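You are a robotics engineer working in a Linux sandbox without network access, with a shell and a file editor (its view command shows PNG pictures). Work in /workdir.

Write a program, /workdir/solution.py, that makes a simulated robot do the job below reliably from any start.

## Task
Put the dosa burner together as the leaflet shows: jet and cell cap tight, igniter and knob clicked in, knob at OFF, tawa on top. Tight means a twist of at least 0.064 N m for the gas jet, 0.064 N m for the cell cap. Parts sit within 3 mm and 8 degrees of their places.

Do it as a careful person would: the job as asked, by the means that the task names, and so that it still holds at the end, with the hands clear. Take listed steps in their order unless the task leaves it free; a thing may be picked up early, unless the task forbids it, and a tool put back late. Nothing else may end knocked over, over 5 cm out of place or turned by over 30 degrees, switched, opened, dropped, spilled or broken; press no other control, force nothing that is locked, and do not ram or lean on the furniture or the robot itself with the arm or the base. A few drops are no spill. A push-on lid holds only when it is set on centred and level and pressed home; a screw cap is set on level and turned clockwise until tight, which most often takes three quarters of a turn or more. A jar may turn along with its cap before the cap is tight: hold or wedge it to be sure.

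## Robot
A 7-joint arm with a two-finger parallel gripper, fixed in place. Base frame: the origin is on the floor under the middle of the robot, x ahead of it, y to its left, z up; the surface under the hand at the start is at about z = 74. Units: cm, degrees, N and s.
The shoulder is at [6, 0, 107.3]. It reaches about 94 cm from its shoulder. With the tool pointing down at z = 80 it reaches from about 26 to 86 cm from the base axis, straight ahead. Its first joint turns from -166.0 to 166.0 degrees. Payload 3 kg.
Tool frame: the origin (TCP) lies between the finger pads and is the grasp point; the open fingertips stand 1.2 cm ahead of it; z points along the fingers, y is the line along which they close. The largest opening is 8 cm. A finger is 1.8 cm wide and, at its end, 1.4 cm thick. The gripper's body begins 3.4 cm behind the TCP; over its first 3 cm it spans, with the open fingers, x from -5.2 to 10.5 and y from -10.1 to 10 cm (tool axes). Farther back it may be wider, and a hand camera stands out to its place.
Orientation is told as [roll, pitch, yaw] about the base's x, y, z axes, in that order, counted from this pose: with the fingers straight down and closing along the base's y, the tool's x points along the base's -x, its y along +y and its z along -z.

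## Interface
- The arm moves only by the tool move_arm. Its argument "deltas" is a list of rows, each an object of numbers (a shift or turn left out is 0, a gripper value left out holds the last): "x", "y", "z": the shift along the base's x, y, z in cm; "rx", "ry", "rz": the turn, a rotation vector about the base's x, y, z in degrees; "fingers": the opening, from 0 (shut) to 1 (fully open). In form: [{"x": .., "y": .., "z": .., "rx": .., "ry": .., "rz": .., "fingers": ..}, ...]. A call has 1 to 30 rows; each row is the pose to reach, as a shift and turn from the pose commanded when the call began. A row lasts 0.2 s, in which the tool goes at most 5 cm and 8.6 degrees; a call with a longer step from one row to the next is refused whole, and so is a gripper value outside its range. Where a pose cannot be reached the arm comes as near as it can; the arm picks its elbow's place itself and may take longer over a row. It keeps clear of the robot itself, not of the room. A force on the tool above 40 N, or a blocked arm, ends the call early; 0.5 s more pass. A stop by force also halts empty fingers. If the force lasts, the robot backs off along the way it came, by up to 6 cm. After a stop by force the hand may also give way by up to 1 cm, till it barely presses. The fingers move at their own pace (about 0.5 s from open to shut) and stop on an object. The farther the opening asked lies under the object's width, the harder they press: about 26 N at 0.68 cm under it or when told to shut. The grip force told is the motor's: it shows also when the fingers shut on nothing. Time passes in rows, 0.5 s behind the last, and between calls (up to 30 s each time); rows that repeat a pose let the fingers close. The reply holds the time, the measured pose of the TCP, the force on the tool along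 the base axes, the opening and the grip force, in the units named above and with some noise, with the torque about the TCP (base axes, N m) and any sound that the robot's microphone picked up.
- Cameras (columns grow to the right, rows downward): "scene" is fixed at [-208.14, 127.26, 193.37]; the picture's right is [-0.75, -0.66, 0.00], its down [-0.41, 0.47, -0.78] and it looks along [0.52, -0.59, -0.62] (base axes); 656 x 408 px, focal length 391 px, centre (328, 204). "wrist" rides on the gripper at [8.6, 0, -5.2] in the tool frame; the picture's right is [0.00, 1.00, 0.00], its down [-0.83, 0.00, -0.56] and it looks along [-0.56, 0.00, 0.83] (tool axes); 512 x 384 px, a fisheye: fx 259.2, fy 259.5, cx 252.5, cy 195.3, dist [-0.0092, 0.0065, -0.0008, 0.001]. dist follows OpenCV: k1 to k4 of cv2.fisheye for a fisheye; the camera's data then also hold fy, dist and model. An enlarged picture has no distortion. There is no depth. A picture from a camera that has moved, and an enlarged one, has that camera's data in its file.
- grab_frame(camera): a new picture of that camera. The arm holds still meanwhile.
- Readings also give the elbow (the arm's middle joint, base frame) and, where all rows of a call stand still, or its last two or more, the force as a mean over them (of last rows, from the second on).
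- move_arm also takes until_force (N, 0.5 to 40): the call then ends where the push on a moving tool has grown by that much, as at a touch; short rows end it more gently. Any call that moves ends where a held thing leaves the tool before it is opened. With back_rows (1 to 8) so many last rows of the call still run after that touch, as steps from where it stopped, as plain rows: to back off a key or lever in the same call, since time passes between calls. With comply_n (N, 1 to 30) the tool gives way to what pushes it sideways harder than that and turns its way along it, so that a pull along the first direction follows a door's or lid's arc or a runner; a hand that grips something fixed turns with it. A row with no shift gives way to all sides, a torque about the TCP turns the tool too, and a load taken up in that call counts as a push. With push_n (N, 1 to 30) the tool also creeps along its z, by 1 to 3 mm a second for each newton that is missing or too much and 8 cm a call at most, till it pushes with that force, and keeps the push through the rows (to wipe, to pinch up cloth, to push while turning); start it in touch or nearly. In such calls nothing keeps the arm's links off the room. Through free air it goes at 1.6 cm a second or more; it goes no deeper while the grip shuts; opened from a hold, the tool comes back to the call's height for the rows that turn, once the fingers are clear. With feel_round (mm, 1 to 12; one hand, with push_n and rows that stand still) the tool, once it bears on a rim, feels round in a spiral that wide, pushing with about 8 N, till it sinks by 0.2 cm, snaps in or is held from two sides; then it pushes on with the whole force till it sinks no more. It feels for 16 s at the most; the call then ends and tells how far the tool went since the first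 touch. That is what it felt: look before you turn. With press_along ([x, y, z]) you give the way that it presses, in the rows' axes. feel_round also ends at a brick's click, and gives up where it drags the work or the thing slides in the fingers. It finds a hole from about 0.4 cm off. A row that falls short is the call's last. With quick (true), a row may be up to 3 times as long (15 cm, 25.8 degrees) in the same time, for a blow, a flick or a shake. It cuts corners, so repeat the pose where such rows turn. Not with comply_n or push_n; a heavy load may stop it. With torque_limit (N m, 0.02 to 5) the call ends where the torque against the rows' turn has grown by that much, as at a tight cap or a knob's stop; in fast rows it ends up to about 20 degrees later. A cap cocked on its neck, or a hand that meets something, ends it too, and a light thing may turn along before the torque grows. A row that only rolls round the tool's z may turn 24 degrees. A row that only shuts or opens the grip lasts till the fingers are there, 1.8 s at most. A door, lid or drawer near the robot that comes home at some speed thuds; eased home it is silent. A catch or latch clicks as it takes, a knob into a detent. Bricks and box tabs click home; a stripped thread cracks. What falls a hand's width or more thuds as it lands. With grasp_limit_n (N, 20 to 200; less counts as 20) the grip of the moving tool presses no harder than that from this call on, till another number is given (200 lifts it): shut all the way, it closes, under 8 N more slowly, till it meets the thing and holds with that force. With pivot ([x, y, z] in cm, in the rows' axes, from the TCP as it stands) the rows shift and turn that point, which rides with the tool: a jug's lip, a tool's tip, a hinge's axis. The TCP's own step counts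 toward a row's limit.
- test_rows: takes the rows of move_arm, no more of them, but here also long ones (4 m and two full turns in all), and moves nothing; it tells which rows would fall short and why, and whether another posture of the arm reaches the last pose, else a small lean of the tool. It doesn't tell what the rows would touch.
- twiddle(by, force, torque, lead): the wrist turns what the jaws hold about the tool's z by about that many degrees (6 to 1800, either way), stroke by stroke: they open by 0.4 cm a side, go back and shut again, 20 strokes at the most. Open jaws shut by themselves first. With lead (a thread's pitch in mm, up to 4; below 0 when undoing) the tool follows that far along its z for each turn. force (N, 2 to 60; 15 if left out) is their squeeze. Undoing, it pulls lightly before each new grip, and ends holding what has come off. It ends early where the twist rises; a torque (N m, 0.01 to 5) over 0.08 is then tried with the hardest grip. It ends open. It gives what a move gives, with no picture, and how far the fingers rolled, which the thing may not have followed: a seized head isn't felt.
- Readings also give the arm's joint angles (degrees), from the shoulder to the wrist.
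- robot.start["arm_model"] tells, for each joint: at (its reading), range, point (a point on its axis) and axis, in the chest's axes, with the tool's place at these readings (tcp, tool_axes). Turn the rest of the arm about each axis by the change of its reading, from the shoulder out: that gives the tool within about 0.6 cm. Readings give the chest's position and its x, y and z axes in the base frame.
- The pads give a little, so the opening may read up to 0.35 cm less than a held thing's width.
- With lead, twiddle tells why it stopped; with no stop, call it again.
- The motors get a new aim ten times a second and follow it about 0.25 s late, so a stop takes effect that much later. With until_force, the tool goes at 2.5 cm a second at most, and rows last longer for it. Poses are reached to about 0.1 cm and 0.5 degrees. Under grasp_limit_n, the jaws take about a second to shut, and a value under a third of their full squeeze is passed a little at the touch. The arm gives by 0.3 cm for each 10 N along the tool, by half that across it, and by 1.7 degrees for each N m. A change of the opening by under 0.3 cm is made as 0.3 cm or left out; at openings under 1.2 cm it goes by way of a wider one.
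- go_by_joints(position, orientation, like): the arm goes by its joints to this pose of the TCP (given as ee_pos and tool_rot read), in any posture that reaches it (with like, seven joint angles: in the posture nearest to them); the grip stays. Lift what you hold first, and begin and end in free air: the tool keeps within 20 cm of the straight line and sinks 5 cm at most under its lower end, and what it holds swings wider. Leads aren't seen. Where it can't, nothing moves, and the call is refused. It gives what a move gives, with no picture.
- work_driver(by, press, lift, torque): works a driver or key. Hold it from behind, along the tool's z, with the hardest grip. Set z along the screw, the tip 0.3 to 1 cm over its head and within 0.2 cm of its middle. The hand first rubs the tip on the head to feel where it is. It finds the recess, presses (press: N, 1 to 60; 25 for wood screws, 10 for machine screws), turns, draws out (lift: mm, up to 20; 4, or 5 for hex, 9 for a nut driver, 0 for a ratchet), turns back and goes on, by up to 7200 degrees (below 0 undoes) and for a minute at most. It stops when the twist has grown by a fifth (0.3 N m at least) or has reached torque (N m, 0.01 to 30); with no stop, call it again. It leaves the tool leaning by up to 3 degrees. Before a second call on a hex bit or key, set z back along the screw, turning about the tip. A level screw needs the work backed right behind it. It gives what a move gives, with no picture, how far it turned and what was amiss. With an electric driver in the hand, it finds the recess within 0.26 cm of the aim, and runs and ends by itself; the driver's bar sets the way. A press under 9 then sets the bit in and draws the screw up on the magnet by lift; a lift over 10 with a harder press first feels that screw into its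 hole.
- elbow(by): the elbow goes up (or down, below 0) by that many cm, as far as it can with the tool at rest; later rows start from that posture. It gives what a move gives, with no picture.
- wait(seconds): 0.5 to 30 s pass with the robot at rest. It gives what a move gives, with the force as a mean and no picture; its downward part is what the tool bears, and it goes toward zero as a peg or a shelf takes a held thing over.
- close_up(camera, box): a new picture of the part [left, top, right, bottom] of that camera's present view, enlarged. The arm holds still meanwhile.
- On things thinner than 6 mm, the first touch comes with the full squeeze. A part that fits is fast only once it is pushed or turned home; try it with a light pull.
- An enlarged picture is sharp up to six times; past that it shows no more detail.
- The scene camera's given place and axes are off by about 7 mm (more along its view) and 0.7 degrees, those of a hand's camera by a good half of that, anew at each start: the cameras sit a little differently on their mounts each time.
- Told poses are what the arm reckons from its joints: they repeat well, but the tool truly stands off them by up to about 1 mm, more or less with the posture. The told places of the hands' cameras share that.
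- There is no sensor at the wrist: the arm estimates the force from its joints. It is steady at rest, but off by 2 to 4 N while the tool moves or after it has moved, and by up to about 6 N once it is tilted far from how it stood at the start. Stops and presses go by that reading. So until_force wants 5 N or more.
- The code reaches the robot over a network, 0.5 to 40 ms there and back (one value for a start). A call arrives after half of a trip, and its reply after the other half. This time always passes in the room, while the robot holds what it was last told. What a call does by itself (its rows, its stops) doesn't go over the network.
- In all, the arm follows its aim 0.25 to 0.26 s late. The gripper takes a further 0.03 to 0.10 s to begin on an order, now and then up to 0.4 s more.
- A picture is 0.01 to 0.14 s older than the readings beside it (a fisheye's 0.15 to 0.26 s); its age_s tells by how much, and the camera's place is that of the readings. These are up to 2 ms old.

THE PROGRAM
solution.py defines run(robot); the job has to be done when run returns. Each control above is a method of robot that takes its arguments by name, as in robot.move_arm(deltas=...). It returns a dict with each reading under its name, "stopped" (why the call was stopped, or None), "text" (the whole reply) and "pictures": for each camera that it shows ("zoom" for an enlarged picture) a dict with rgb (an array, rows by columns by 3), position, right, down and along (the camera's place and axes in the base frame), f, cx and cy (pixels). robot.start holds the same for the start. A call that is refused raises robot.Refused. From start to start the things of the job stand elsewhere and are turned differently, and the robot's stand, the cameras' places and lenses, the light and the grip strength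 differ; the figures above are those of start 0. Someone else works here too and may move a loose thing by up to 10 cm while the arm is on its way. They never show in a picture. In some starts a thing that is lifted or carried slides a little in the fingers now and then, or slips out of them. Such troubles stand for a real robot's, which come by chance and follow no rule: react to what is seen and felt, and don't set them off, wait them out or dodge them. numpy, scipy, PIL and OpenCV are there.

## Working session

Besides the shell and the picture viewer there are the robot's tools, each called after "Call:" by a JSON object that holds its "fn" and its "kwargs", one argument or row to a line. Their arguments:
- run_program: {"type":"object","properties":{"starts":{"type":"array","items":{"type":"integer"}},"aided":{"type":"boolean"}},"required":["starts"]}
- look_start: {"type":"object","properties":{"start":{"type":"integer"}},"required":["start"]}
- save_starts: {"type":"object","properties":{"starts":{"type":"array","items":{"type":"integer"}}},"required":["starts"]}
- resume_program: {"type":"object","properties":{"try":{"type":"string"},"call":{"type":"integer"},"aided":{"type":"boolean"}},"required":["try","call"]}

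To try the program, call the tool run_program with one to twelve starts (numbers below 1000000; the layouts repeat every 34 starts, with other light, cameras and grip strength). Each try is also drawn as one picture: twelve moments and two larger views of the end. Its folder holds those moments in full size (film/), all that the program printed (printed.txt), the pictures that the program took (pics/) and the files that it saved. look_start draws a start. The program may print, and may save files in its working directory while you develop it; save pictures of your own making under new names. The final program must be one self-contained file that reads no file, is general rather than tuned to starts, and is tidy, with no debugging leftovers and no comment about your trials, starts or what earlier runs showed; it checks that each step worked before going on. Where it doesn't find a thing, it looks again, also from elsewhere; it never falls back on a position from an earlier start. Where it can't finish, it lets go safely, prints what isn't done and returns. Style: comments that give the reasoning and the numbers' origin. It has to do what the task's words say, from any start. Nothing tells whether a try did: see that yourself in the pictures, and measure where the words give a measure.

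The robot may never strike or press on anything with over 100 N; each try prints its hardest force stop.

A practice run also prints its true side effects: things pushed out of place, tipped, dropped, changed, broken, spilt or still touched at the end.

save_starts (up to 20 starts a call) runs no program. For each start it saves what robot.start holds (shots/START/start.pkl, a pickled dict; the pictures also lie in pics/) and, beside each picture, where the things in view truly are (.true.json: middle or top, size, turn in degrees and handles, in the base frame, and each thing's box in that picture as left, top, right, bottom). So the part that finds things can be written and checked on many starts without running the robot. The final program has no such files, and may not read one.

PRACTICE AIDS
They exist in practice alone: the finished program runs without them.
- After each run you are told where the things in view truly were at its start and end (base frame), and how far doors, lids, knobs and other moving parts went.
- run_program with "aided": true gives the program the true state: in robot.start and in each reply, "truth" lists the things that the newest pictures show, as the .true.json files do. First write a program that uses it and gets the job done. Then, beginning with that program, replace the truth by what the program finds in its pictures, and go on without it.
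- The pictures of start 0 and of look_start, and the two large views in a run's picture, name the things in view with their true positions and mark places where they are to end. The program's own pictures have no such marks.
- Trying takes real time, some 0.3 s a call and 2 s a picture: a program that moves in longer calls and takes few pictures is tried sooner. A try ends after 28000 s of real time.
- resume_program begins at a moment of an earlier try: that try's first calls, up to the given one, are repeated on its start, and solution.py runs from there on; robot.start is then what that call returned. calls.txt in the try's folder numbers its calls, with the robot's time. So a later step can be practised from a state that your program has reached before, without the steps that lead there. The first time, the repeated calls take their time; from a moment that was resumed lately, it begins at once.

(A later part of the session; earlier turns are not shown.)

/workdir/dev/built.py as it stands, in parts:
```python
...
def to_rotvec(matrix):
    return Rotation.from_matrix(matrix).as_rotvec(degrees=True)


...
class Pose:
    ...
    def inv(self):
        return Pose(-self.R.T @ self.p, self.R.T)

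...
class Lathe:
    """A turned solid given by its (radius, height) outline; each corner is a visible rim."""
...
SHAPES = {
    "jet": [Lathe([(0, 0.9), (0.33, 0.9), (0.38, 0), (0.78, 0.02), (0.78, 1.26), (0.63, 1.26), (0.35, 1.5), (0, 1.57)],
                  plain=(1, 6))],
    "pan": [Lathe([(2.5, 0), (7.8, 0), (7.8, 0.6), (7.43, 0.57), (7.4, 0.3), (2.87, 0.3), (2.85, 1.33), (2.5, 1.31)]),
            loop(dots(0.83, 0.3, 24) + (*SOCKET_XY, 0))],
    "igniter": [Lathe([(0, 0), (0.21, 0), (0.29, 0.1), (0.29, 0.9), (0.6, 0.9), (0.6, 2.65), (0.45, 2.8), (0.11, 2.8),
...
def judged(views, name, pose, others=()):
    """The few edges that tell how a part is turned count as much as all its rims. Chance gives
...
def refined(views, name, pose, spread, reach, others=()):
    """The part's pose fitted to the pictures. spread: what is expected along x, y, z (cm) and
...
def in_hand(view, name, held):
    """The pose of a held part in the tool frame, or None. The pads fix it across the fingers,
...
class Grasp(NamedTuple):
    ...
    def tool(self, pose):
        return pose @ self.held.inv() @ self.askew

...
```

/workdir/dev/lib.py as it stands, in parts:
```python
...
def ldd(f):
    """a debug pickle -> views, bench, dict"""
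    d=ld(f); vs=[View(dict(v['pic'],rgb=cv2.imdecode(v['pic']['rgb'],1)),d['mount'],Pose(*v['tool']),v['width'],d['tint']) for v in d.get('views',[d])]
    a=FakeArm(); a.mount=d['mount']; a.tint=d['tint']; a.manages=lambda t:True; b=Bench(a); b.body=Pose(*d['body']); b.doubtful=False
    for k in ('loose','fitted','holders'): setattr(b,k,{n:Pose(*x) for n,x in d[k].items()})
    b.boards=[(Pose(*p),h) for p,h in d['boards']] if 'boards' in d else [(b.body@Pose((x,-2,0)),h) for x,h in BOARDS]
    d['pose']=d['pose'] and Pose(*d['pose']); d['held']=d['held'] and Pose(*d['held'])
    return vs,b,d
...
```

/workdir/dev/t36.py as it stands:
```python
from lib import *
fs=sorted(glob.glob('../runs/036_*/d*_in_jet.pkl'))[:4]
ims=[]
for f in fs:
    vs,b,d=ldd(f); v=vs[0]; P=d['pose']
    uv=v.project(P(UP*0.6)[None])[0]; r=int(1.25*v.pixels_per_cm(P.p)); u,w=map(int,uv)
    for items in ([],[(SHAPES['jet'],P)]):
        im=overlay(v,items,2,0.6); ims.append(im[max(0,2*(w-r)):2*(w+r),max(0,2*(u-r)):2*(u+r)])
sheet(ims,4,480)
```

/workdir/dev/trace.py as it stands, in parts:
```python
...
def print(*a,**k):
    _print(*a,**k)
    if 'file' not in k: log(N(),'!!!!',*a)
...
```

View /workdir/dev/m.png

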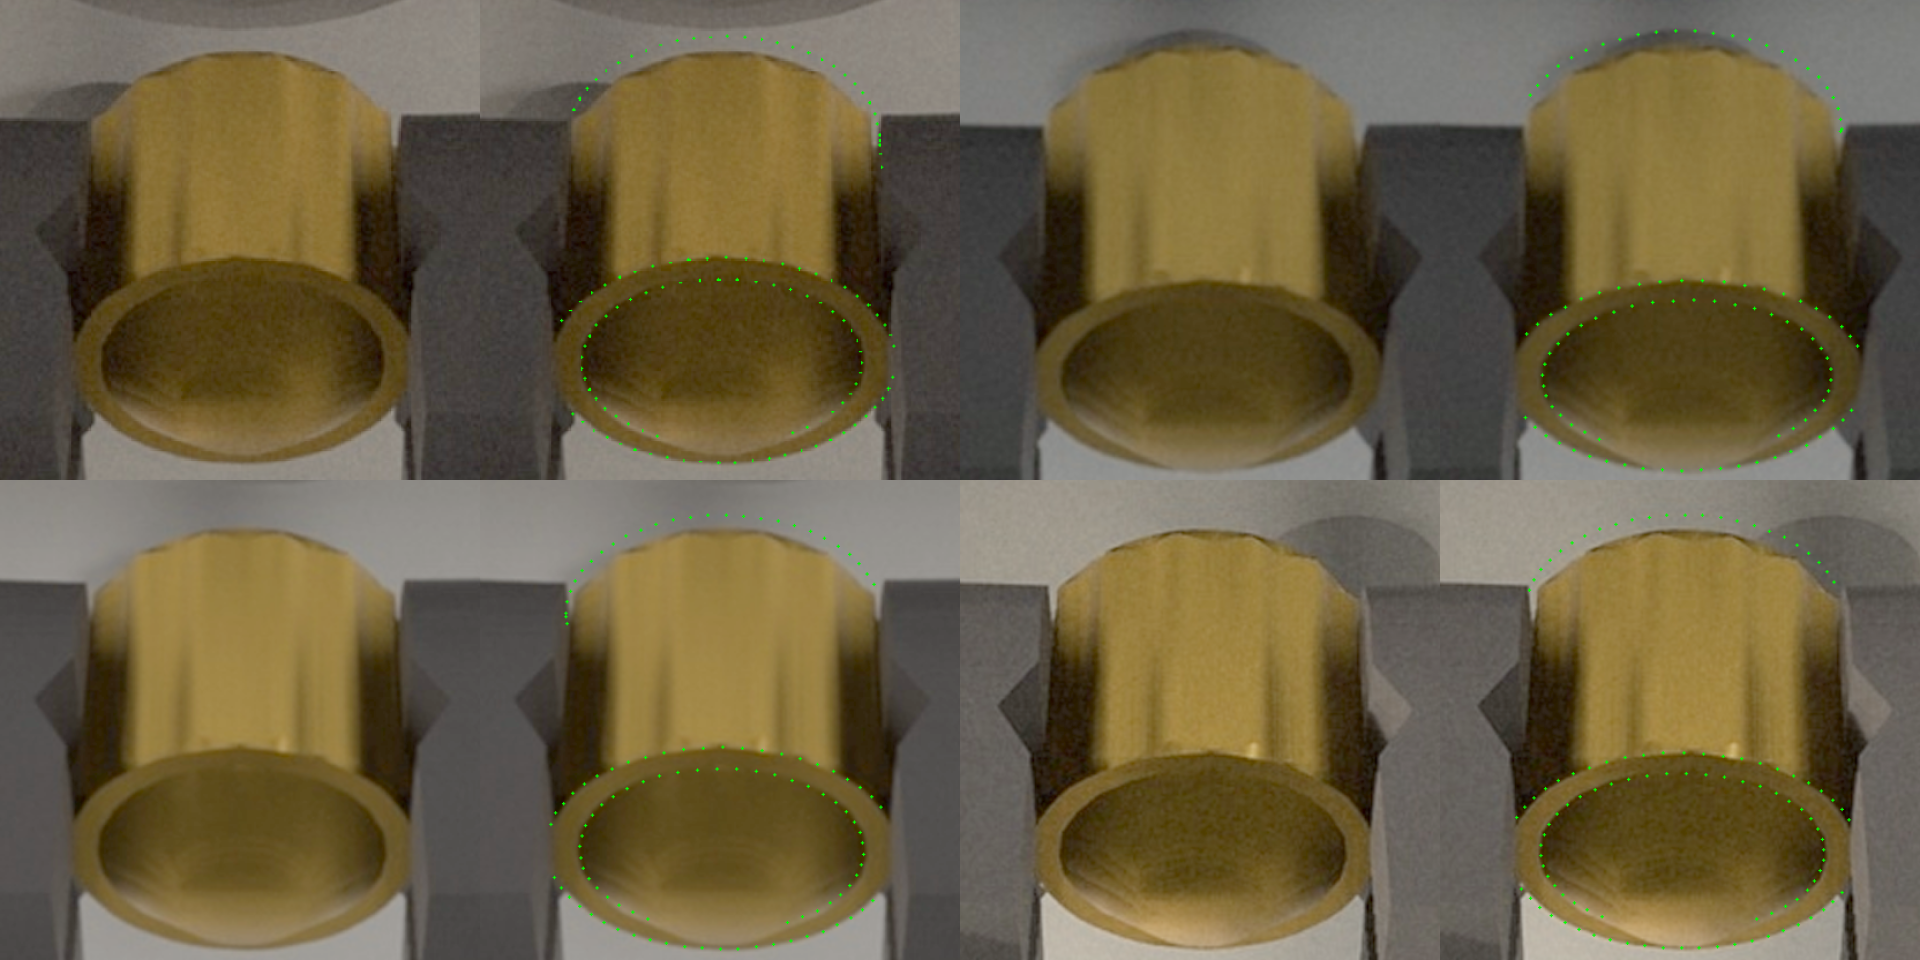

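```bash
cd /workdir/dev && cat > t37.py <<'E'
from lib import *
import built
from multiprocessing import Pool
fs=sorted(glob.glob('../runs/03[36]_*/d*_in_jet.pkl'))
ex=sorted(glob.glob('../runs/036_*/d0*_exam_jet.pkl'))[:10]
def one(a):
    z0,r0,z1=a
    SHAPES['jet'][:]=[Lathe([(0,0.9),(0.33,0.9),(0.38,0),(r0-.1,0),(r0,z0),(0.77,z1),(0.63,z1),(0.35,z1+.24),(0,z1+.31)],plain=(1,2,3,7))]
    R=[]
    for f in fs:
        vs,b,d=ldd(f); H=d['held']; P=in_hand(vs[0],'jet',H)
        if P: R.append([*P(H.inv().p),to_rotvec(P.R@H.R.T)[1],judged(vs,'jet',vs[0].tool@P).merit,P.p[0]])
    E=[]
    for f in ex:
        vs,b,d=ldd(f)
        if d['pose'].tilt<5 and d['pose'].p[2]<76:
            p=refined(vs,'jet',d['pose'],(.2,.2,.3,.1,.1,3),.2); E.append([p.p[2]-75,judged(vs,'jet',p).merit])
    return a,np.median(R,0),np.std(R,0),np.mean(E,0)
with Pool(8) as p:
    for r in p.map(one,[(z0,r0,z1) for z1 in (1.26,1.22) for r0 in (.77,.74) for z0 in (.02,.06,.10,.14)]): print(*r)
E
python3 t37.py; sed -n 1,50p src/20_shapes.py; sed -i "s/_in_jet.pkl'))\[:4\]/_in_cap.pkl'))[:4]/; s/'jet'/'cap'/; s/1.25\*v/2.1*v/; s/UP\*0.6/UP*0.9/" t36.py; python3 t36.py
```

```text
(0.02, 0.77, 1.26) [0.009 0.006 0.014 0.6   0.375 0.021] [0.031 0.023 0.088 0.518 0.038 0.046] [-0.022  0.419]
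(0.06, 0.77, 1.26) [-0.052  0.007  0.069  0.166  0.416 -0.04 ] [0.023 0.024 0.08  0.506 0.041 0.05 ] [-0.021  0.424]
(0.1, 0.77, 1.26) [-0.003  0.006  0.015  0.468  0.425  0.014] [0.029 0.024 0.07  0.286 0.041 0.042] [-0.021  0.426]
(0.14, 0.77, 1.26) [ 0.031  0.006 -0.     0.741  0.419  0.057] [0.022 0.023 0.072 0.325 0.04  0.045] [-0.022  0.425]
(0.02, 0.74, 1.26) [-0.011  0.007  0.038  0.454  0.401 -0.002] [0.016 0.023 0.073 0.419 0.04  0.042] [-0.026  0.42 ]
(0.06, 0.74, 1.26) [-0.023  0.007  0.025  0.38   0.422 -0.004] [0.031 0.023 0.069 0.281 0.041 0.044] [-0.028  0.419]
(0.1, 0.74, 1.26) [ 0.054  0.006 -0.019  0.889  0.424  0.081] [0.025 0.023 0.07  0.306 0.042 0.038] [-0.026  0.413]
(0.14, 0.74, 1.26) [ 0.04   0.007 -0.005  0.803  0.402  0.059] [0.016 0.023 0.071 0.347 0.04  0.036] [-0.026  0.407]
(0.02, 0.77, 1.22) [-0.052  0.007  0.029  0.182  0.403 -0.043] [0.022 0.024 0.08  0.502 0.039 0.049] [0.019 0.423]
(0.06, 0.77, 1.22) [-0.004  0.006 -0.024  0.456  0.413  0.013] [0.029 0.024 0.071 0.289 0.038 0.042] [0.02  0.424]
(0.1, 0.77, 1.22) [ 0.028  0.006 -0.037  0.729  0.41   0.054] [0.022 0.023 0.072 0.322 0.038 0.045] [0.018 0.424]
(0.14, 0.77, 1.22) [ 0.023  0.007 -0.03   0.654  0.392  0.045] [0.014 0.024 0.072 0.372 0.036 0.038] [0.017 0.419]
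(0.02, 0.74, 1.22) [-0.025  0.007 -0.014  0.334  0.41  -0.007] [0.031 0.023 0.069 0.281 0.038 0.044] [0.013 0.418]
(0.06, 0.74, 1.22) [ 0.052  0.006 -0.058  0.889  0.417  0.076] [0.026 0.023 0.069 0.296 0.04  0.039] [0.014 0.412]
(0.1, 0.74, 1.22) [ 0.038  0.007 -0.044  0.809  0.394  0.06 ] [0.016 0.023 0.071 0.349 0.038 0.035] [0.013 0.406]
(0.14, 0.74, 1.22) [ 0.011  0.002 -0.026  0.646  0.365  0.031] [0.018 0.023 0.072 1.491 0.031 0.039] [0.012 0.397]

# ---------------------------------------------------------------- shapes

class Lathe:
    """A turned solid given by its (radius, height) outline; each corner is a visible rim."""
    CELL = 0.025

    def __init__(self, outline, plain=()):
        self.outline = np.array(outline, float)
        self.rims = [c for i, c in enumerate(self.outline) if c[0] > 0 and i not in plain]
        self.low = self.outline[:, 1].min()
        cells = (self.outline - [0, self.low]) / self.CELL + 2
        cells[self.outline[:, 0] == 0, 0] = 0
        mask = np.zeros(cells.max(0).astype(int)[::-1] + 4, np.uint8)
        cv2.fillPoly(mask, [np.round(cells).astype(np.int32)], 1)
        self.mask = cv2.erode(mask, np.ones((3, 3), np.uint8)) > 0   # so a rim never hides itself

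    def holds(self, q):
        col = np.hypot(q[..., 0], q[..., 1]) / self.CELL + 2.5
        row = (q[..., 2] - self.low) / self.CELL + 2.5
        rows, cols = self.mask.shape
        return self.mask[np.clip(row, 0, rows - 1).astype(int), np.clip(col, 0, cols - 1).astype(int)]

    def edges(self, eye, gap):
        """Points and tangents of the rims, and of the two flanks as seen from the eye."""
        out = []
        for r, z in self.rims:
            a = np.linspace(0, 2 * np.pi, int(np.clip(2 * np.pi * r / gap, 8, 90)), endpoint=False)
            out.append((np.c_[r * np.cos(a), r * np.sin(a), 0 * a + z], np.c_[-np.sin(a), np.cos(a), 0 * a]))
        for (r0, z0), (r1, z1) in zip(self.outline[:-1], self.outline[1:]):
            if z1 - z0 > 0.4 and abs(r1 - r0) < 0.1 and np.hypot(*eye[:2]) > 1.2 * r0 > 0:
                for side in (-1, 1):
                    a = np.arctan2(eye[1], eye[0]) + side * np.arccos(r0 / np.hypot(*eye[:2]))
                    c, s = np.cos(a), np.sin(a)
                    out.append(segment((r0 * c, r0 * s, z0), (r1 * c, r1 * s, z1), gap))
        return out

    def skin(self):
        """Circles through all corners, and between them closely enough that no finger fits through."""
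        steps = [np.linspace(a, b, int(np.linalg.norm(b - a) / 1.2) + 1, endpoint=False)
                 for a, b in zip(self.outline, np.roll(self.outline, -1, axis=0))]
        return np.concatenate([dots(r, z, int(2 * np.pi * r / 0.35) + 1) for r, z in np.concatenate(steps)])


class Block:
    """A box between two corners; its twelve edges are visible unless it is plain."""

    def __init__(self, low, high, plain=False):
        self.low, self.high, self.plain = np.array(low, float), np.array(high, float), plain
```

View /workdir/dev/m.png

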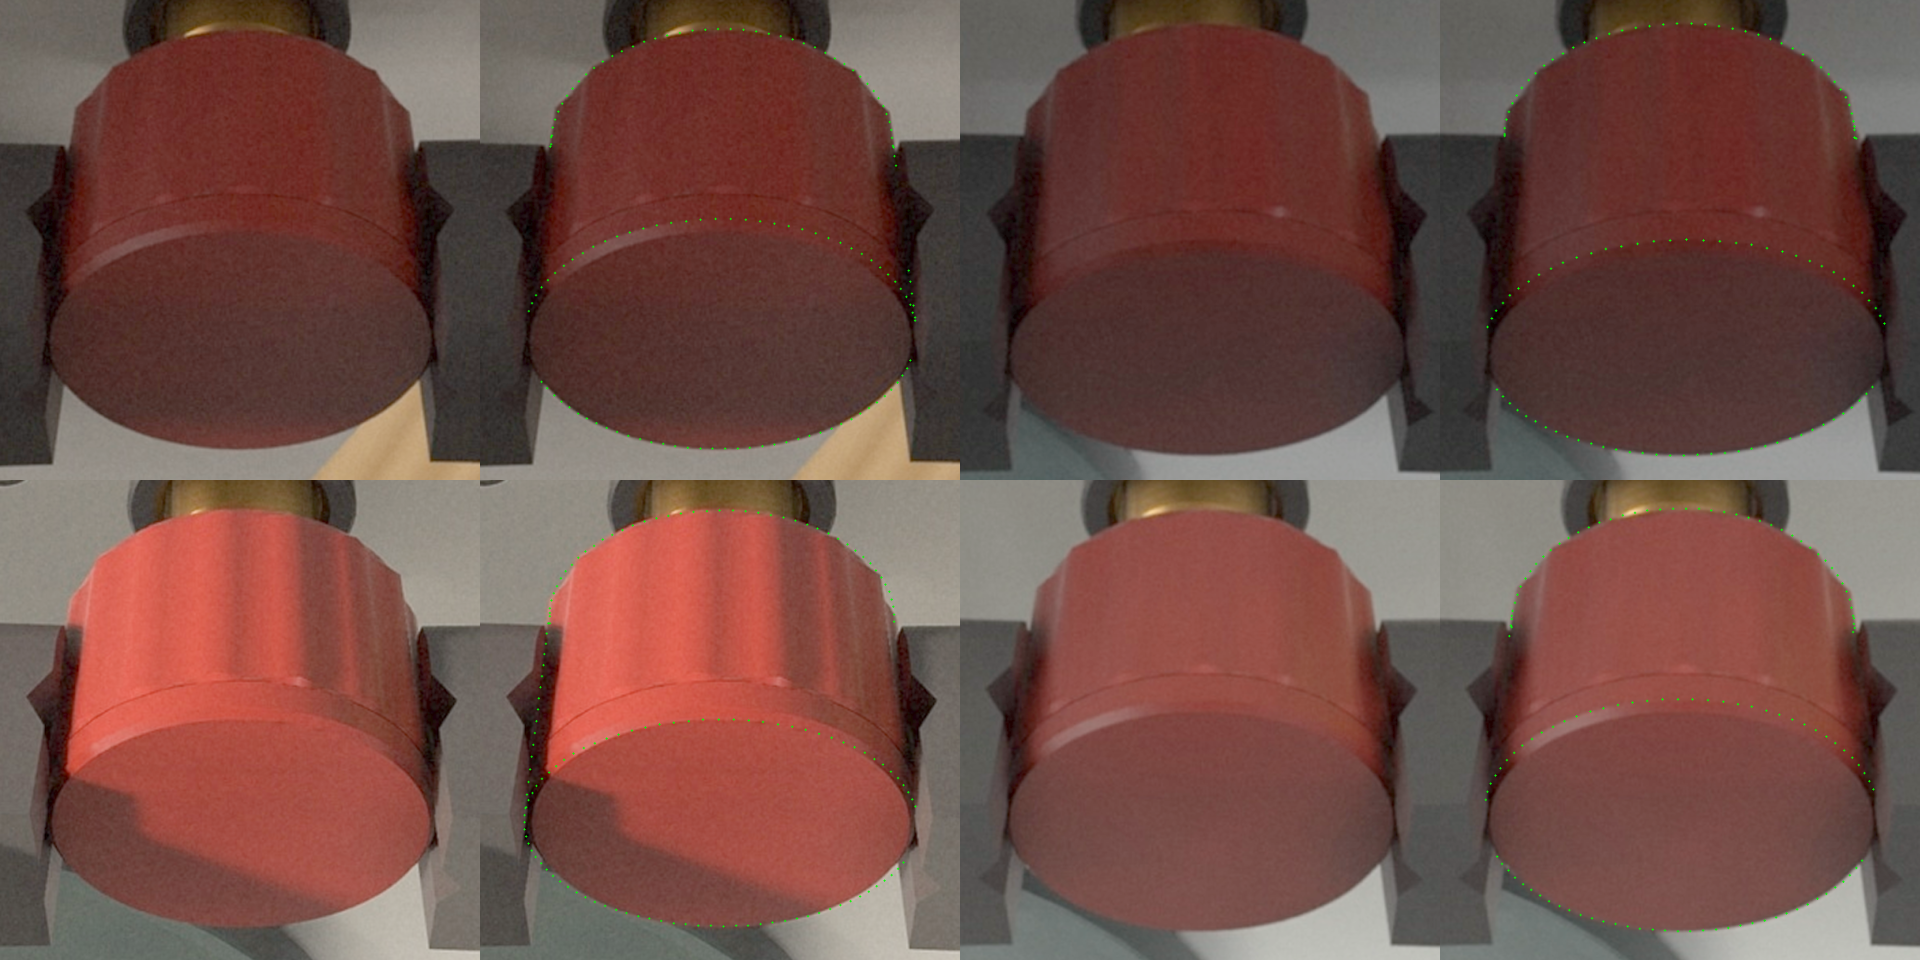

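```bash
cd /workdir/dev && cat > t38.py <<'E'
from lib import *
from multiprocessing import Pool
name=sys.argv[1]
fs=sorted(glob.glob(f'../runs/03[36]_*/d*_in_{name}.pkl'))
ex=sorted(glob.glob(f'../runs/036_*/d*_exam_{name}.pkl'))
def one(a):
    if name=='cap':
        r,z1,r2,z2=a
        SHAPES[name][:]=[Lathe([(0,1.5),(1.1,1.5),(1.12,0),(1.42,0.03),(r,z1),(r2,z2),(0,z2)],plain=(1,))]
    else:
        z0,r0,r1,z1=a
        SHAPES[name][:]=[Lathe([(0,0.9),(0.33,0.9),(0.38,0),(r0-.08,0),(r0,z0),(r1,z1),(0.63,z1),(0.35,z1+.24),(0,z1+.31)],plain=(1,3,7))]
    R=[]
    for f in fs:
        vs,b,d=ldd(f); H=d['held']; P=in_hand(vs[0],name,H)
        if P and abs(P.p[2]-H.p[2])<.25: R.append([*P(H.inv().p),to_rotvec(P.R@H.R.T)[1],judged(vs,name,vs[0].tool@P).merit,P.p[0]-H.p[0]])
    E=[]
    for f in ex:
        vs,b,d=ldd(f)
        if d['pose'].tilt<5 and d['pose'].p[2]<76:
            p=refined(vs,name,d['pose'],(.2,.2,.3,.1,.1,3),.2); E.append([p.p[2]-75,judged(vs,name,p).merit])
    return a,np.median(R,0),np.std(R,0),np.mean(E,0)
G=[(r,z1,r2,z2) for r in (1.40,1.42) for z1 in (1.70,1.74) for r2 in (1.33,1.36) for z2 in (1.78,1.81)] if name=='cap' else [(z0,r0,r1,1.25) for z0 in (.06,.08,.1) for r0 in (.75,.77) for r1 in (.75,.77)]
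with Pool(8) as p:
    for r in p.map(one,G): print(*r)
E
python3 t38.py cap; python3 t38.py jet
```

```text
(1.4, 1.7, 1.33, 1.78) [ 0.051  0.008 -0.085 -0.84   0.378  0.028] [0.036 0.024 0.035 0.543 0.048 0.043] [0.096 0.417]
(1.4, 1.7, 1.33, 1.81) [-0.016  0.008 -0.013 -0.637  0.353 -0.031] [0.035 0.022 0.034 0.311 0.049 0.033] [0.091 0.417]
(1.4, 1.7, 1.36, 1.78) [-0.015  0.008 -0.042  0.396  0.389 -0.   ] [0.032 0.024 0.034 0.21  0.055 0.033] [0.085 0.442]
(1.4, 1.7, 1.36, 1.81) [-0.047  0.008  0.014  0.111  0.375 -0.045] [0.029 0.024 0.037 0.482 0.051 0.027] [0.08  0.438]
(1.4, 1.74, 1.33, 1.78) [ 0.03   0.004 -0.062 -0.435  0.403  0.019] [0.037 0.024 0.033 0.139 0.055 0.037] [0.053 0.402]
(1.4, 1.74, 1.33, 1.81) [ 0.002  0.01  -0.03  -1.127  0.39  -0.033] [0.035 0.023 0.034 0.165 0.053 0.035] [0.056 0.413]
(1.4, 1.74, 1.36, 1.78) [-0.015  0.006 -0.033  0.038  0.396 -0.011] [0.033 0.024 0.032 0.428 0.053 0.039] [0.055 0.434]
(1.4, 1.74, 1.36, 1.81) [-0.028  0.01  -0.02  -0.185  0.381 -0.03 ] [0.034 0.024 0.037 0.563 0.054 0.036] [0.048 0.439]
(1.42, 1.7, 1.33, 1.78) [ 0.036  0.007 -0.064 -0.632  0.374  0.019] [0.034 0.024 0.032 0.773 0.05  0.051] [0.051 0.402]
(1.42, 1.7, 1.33, 1.81) [-0.011  0.007 -0.016 -0.632  0.351 -0.026] [0.034 0.023 0.034 0.359 0.045 0.031] [0.044 0.407]
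(1.42, 1.7, 1.36, 1.78) [-0.008  0.005 -0.039  0.292  0.372 -0.011] [0.027 0.024 0.033 1.074 0.05  0.045] [0.038 0.435]
(1.42, 1.7, 1.36, 1.81) [-0.044  0.005  0.014  0.08   0.366 -0.045] [0.026 0.024 0.036 0.616 0.048 0.026] [0.033 0.433]
(1.42, 1.74, 1.33, 1.78) [ 0.028  0.01  -0.062 -0.214  0.393  0.02 ] [0.038 0.024 0.034 0.146 0.052 0.038] [-0.003  0.384]
(1.42, 1.74, 1.33, 1.81) [-0.017  0.007 -0.012 -0.999  0.384 -0.045] [0.032 0.023 0.034 0.257 0.051 0.033] [0.01  0.399]
(1.42, 1.74, 1.36, 1.78) [-0.027  0.006 -0.027  0.1    0.401 -0.02 ] [0.03  0.024 0.032 0.388 0.055 0.035] [0.017 0.424]
(1.42, 1.74, 1.36, 1.81) [-0.048  0.006  0.003  0.142  0.389 -0.043] [0.025 0.024 0.033 0.791 0.051 0.041] [-0.002  0.431]
(0.06, 0.75, 0.75, 1.25) [ 0.012  0.006 -0.008 -0.55   0.419 -0.002] [0.034 0.023 0.067 0.289 0.039 0.031] [0.009 0.408]
(0.06, 0.75, 0.77, 1.25) [-0.021  0.006  0.02   0.38   0.421 -0.009] [0.031 0.024 0.068 0.283 0.041 0.028] [-0.027  0.42 ]
(0.06, 0.77, 0.75, 1.25) [-0.02   0.006  0.021 -0.805  0.414 -0.036] [0.018 0.022 0.072 0.393 0.038 0.016] [0.003 0.412]
(0.06, 0.77, 0.77, 1.25) [-0.06   0.008  0.045  0.113  0.42  -0.053] [0.016 0.025 0.062 0.375 0.04  0.018] [-0.027  0.423]
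(0.08, 0.75, 0.75, 1.25) [ 0.055  0.006 -0.032 -0.258  0.422  0.049] [0.035 0.023 0.067 0.284 0.04  0.032] [0.01  0.408]
(0.08, 0.75, 0.77, 1.25) [ 0.02   0.006 -0.01   0.668  0.425  0.039] [0.03  0.023 0.069 0.278 0.042 0.028] [-0.028  0.419]
(0.08, 0.77, 0.75, 1.25) [ 0.014  0.006 -0.005 -0.572  0.42  -0.001] [0.032 0.023 0.068 0.299 0.038 0.029] [0.003 0.413]
(0.08, 0.77, 0.77, 1.25) [-0.02   0.006  0.02   0.357  0.422 -0.015] [0.029 0.024 0.071 0.295 0.04  0.026] [-0.026  0.424]
(0.1, 0.75, 0.75, 1.25) [ 0.075  0.006 -0.042 -0.107  0.422  0.073] [0.029 0.023 0.066 0.305 0.039 0.025] [0.011 0.406]
(0.1, 0.75, 0.77, 1.25) [ 0.04   0.006 -0.022  0.831  0.423  0.062] [0.024 0.023 0.069 0.297 0.041 0.021] [-0.027  0.418]
(0.1, 0.77, 0.75, 1.25) [ 0.049  0.006 -0.028 -0.279  0.424  0.042] [0.032 0.023 0.067 0.296 0.039 0.028] [0.004 0.413]
(0.1, 0.77, 0.77, 1.25) [ 0.016  0.006 -0.005  0.571  0.426  0.033] [0.027 0.024 0.07  0.288 0.041 0.024] [-0.026  0.424]
```

```bash
cd /workdir && for r in "111 186,211" "77 196,212" "111 116,123" "82 1,1"; do set -- $r; echo start $1; sed -n "$2p" runs/037_start$1/log.txt | grep -v close_up | sed 's/time: [0-9.]* | //; s/tool_rot[^|]*| //; s/mean force[^|]*| //; s/\[[-0-9., ]*\]$//' | cut -c1-230; done
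```

```text
start 111
186 move_arm 3 {'x': 0.04, 'y': -0.02, 'z': 0.04, 'rx': 0.17, 'ry': 0.31}  => ee_pos: [36.81, 44.39, 84.11] | contact_force: [-0.1, 0.1, 0.8] | width: 2.74 
187 move_arm 8 {'z': -1.25} {'until_force': 6.0} => ee_pos: [36.8, 44.37, 83.28] | contact_force: [1.3, 0.5, 1.4] | width: 2.74 | stopped in row 7: the force on the tool changed by as much as was asked; the commanded pose now lies
188 move_arm 5  {'push_n': 9, 'feel_round': 2, 'press_along': [0, 0, -1]} => ee_pos: [36.84, 44.32, 83.27] | contact_force: [0.5, 2.8, 7.7] | width: 2.74 | the tool went since the first touch: [0.05, -0.05, -0.02] 
189 wait   {'seconds': 0.5} => ee_pos: [36.84, 44.32, 83.27] | contact_force: [0.6, 2.5, 7.6] | width: 2.74 
190 wait   {'seconds': 0.5} => ee_pos: [36.84, 44.32, 83.27] | contact_force: [0.5, 2.5, 7.8] | width: 2.74 
191 move_arm 7 {'z': 3.0}  => ee_pos: [36.66, 44.14, 85.92] | contact_force: [2.1, 1.7, -12.0] | width: 2.74 
192 wait   {'seconds': 0.5} => ee_pos: [36.67, 44.16, 85.94] | contact_force: [1.3, 1.4, -11.3] | width: 2.74 | heard: thud 
193 move_arm 6 {'x': 0.13, 'y': 0.28, 'z': -1.16, 'rx': 0.04, 'ry': -0.71, 'rz': 0.11}  => ee_pos: [36.69, 44.5, 84.8] | contact_force: [-0.1, -0.1, 0.2] | width: 2.74 
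194 wait   {'seconds': 0.5} => ee_pos: [36.78, 44.49, 84.78] | contact_force: [0.6, 0.7, 0.6] | width: 2.74 
196 move_arm 3 {'x': -0.01, 'y': -0.13, 'z': -0.59, 'rx': 2.21, 'ry': -1.63, 'rz': -0.29}  => ee_pos: [36.76, 44.35, 84.22] | contact_force: [-0.3, -0.2, 0.8] | width: 2.74 
197 wait   {'seconds': 0.5} => ee_pos: [36.79, 44.37, 84.2] | contact_force: [0.6, -0.1, 1.0] | width: 2.74 
198 move_arm 3 {'x': -0.02, 'y': -0.01, 'z': -0.01, 'rx': 0.61, 'ry': 0.26, 'rz': 0.14}  => ee_pos: [36.81, 44.33, 84.17] | contact_force: [0.2, -0.5, 0.8] | width: 2.74 
199 move_arm 8 {'z': -1.25} {'until_force': 6.0} => ee_pos: [36.79, 44.32, 83.59] | contact_force: [0.9, 1.0, 3.1] | width: 2.74 | stopped in row 6: the force on the tool changed by as much as was asked; the commanded pose now lie
200 move_arm 5  {'push_n': 9, 'feel_round': 2, 'press_along': [0, 0, -1]} => ee_pos: [36.63, 44.28, 83.4] | contact_force: [5.4, 2.8, 10.4] | width: 2.74 | the tool went since the first touch: [-0.18, -0.07, -0.19] 
201 wait   {'seconds': 0.5} => ee_pos: [36.63, 44.28, 83.4] | contact_force: [5.4, 3.1, 10.5] | width: 2.74 
202 wait   {'seconds': 0.5} => ee_pos: [36.63, 44.28, 83.4] | contact_force: [5.3, 3.0, 10.5] | width: 2.74 
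203 move_arm 7 {'z': 3.0}  => ee_pos: [36.42, 44.06, 85.95] | contact_force: [0.5, 0.2, -11.7] | width: 2.74 
204 wait   {'seconds': 0.5} => ee_pos: [36.44, 44.06, 85.98] | contact_force: [-1.5, -0.3, -10.5] | width: 2.74 
205 move_arm 6 {'x': 0.33, 'y': 0.3, 'z': -1.09, 'rx': -0.22, 'ry': -0.38, 'rz': 0.3}  => ee_pos: [36.63, 44.33, 84.78] | contact_force: [-2.9, 0.5, -8.9] | width: 2.74 
206 wait   {'seconds': 0.5} => ee_pos: [36.63, 44.31, 84.79] | contact_force: [-3.0, 0.4, -8.9] | width: 2.72 
208 wait   {'seconds': 0.5} => ee_pos: [36.63, 44.31, 84.78] | contact_force: [-3.0, 0.4, -9.2] | width: 2.72 
209 move_arm 2 {'z': 4.0}  => ee_pos: [36.79, 44.38, 88.84] | contact_force: [0.8, 0.7, -11.7] | width: 2.74 
210 move_arm 16 {'x': 18.69, 'y': -20.13, 'z': -9.96, 'rx': 2.52, 'ry': -1.17, 'rz': 29.94}  => ee_pos: [56.03, 24.48, 84.25] | contact_force: [1.5, 3.7, -1.9] | width: 2.75 | stops so far: 1, the hardest at 129 N | stopped in row
211 wait   {'seconds': 0.5} => ee_pos: [56.05, 24.48, 84.27] | contact_force: [-4.8, 2.3, 3.1] | width: 2.75 | stops so far: 1, the hardest at 129 N 
start 77
197 move_arm 2 {'x': 0.16, 'y': -0.26, 'z': -0.73, 'rx': 1.43, 'ry': -0.84, 'rz': 0.36}  => ee_pos: [37.97, 45.34, 84.02] | contact_force: [-0.7, -2.5, 1.8] | width: 2.74 
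198 wait   {'seconds': 0.5} => ee_pos: [37.96, 45.35, 84.04] | contact_force: [-0.7, -2.4, 1.8] | width: 2.74 
199 move_arm 3 {'x': 0.01, 'y': -0.04, 'z': -0.02, 'rx': -0.2, 'ry': -0.03, 'rz': -0.15}  => ee_pos: [37.92, 45.24, 83.95] | contact_force: [-0.7, -1.3, 2.2] | width: 2.74 
200 move_arm 8 {'z': -1.25} {'until_force': 6.0} => ee_pos: [38.0, 45.3, 83.4] | contact_force: [-1.5, -1.9, 0.6] | width: 2.75 | stopped in row 7: the force on the tool changed by as much as was asked; the commanded pose now lies
201 move_arm 5  {'push_n': 9, 'feel_round': 2, 'press_along': [0, 0, -1]} => ee_pos: [37.94, 45.4, 83.3] | contact_force: [-1.5, -2.4, 8.3] | width: 2.73 | the tool went since the first touch: [-0.06, 0.11, -0.05] 
202 wait   {'seconds': 0.5} => ee_pos: [37.94, 45.4, 83.3] | contact_force: [-1.8, -2.1, 8.4] | width: 2.73 
203 wait   {'seconds': 0.5} => ee_pos: [37.94, 45.4, 83.3] | contact_force: [-1.8, -2.1, 8.4] | width: 2.73 
204 move_arm 7 {'z': 3.0}  => ee_pos: [38.07, 45.26, 85.98] | contact_force: [2.0, 1.5, -11.5] | width: 2.75 
205 wait   {'seconds': 0.5} => ee_pos: [38.05, 45.19, 85.93] | contact_force: [2.7, -0.9, -13.4] | width: 2.73 
206 move_arm 6 {'x': -0.08, 'y': 0.12, 'z': -1.21, 'rx': -0.15, 'ry': -0.31, 'rz': -1.36}  => ee_pos: [37.84, 45.34, 84.61] | contact_force: [-3.6, -2.2, -10.5] | width: 2.74 
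207 wait   {'seconds': 0.5} => ee_pos: [37.84, 45.35, 84.61] | contact_force: [-3.6, -2.2, -10.9] | width: 2.73 
209 wait   {'seconds': 0.5} => ee_pos: [37.84, 45.36, 84.61] | contact_force: [-3.5, -2.3, -10.9] | width: 2.73 
210 move_arm 2 {'z': 4.0}  => ee_pos: [37.91, 45.39, 88.67] | contact_force: [1.3, -2.7, -14.6] | width: 2.74 
211 move_arm 16 {'x': 17.57, 'y': -20.92, 'z': -9.9, 'rx': 4.11, 'ry': -1.41, 'rz': 37.9}  => ee_pos: [55.87, 24.5, 84.72] | contact_force: [-2.4, 1.1, 2.9] | width: 2.76 | stops so far: 1, the hardest at 43 N | stopped in row 16:
212 wait   {'seconds': 0.5} => ee_pos: [55.88, 24.5, 84.72] | contact_force: [-1.0, 1.7, 1.0] | width: 2.75 | stops so far: 1, the hardest at 43 N 
start 111
116 wait   {'seconds': 0.5} => ee_pos: [50.74, 48.08, 85.38] | contact_force: [0.2, 0.5, -0.5] | width: 1.48 
117 move_arm 3 {'x': 0.02, 'y': 0.01, 'z': -0.03, 'rx': 0.17, 'rz': 0.02}  => ee_pos: [50.74, 48.07, 85.26] | contact_force: [1.5, 0.9, -0.6] | width: 1.48 
118 move_arm 9 {'z': -1.39} {'until_force': 6.0} => ee_pos: [50.74, 48.02, 84.73] | contact_force: [0.0, 1.0, 0.2] | width: 1.48 | stopped in row 6: the force on the tool changed by as much as was asked; the commanded pose now lie
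119 move_arm 5  {'push_n': 9, 'feel_round': 2, 'press_along': [0, 0, -1]} => ee_pos: [50.73, 48.05, 84.45] | contact_force: [1.3, 0.5, 1.7] | width: 1.48 | the tool went since the first touch: [-0.03, -0.01, -0.28] | stopped in ro
120 wait   {'seconds': 0.5} => ee_pos: [50.73, 48.05, 84.45] | contact_force: [1.3, 0.4, 1.5] | width: 1.48 
121 wait   {'seconds': 0.5} => ee_pos: [50.73, 48.05, 84.45] | contact_force: [1.5, 0.5, 1.7] | width: 1.48 
122 move_arm 7 {'z': 3.0}  => ee_pos: [50.77, 48.12, 87.22] | contact_force: [0.7, -0.5, -2.3] | width: 0.0 | stopped in row 6: the held thing left the tool; the commanded pose is now the measured one 
123 wait   {'seconds': 0.5} => ee_pos: [50.76, 48.12, 87.21] | contact_force: [1.1, -0.8, -2.4] | width: 0.0 
start 82
1 grab_frame   {'camera': 'wrist'} =>  
```

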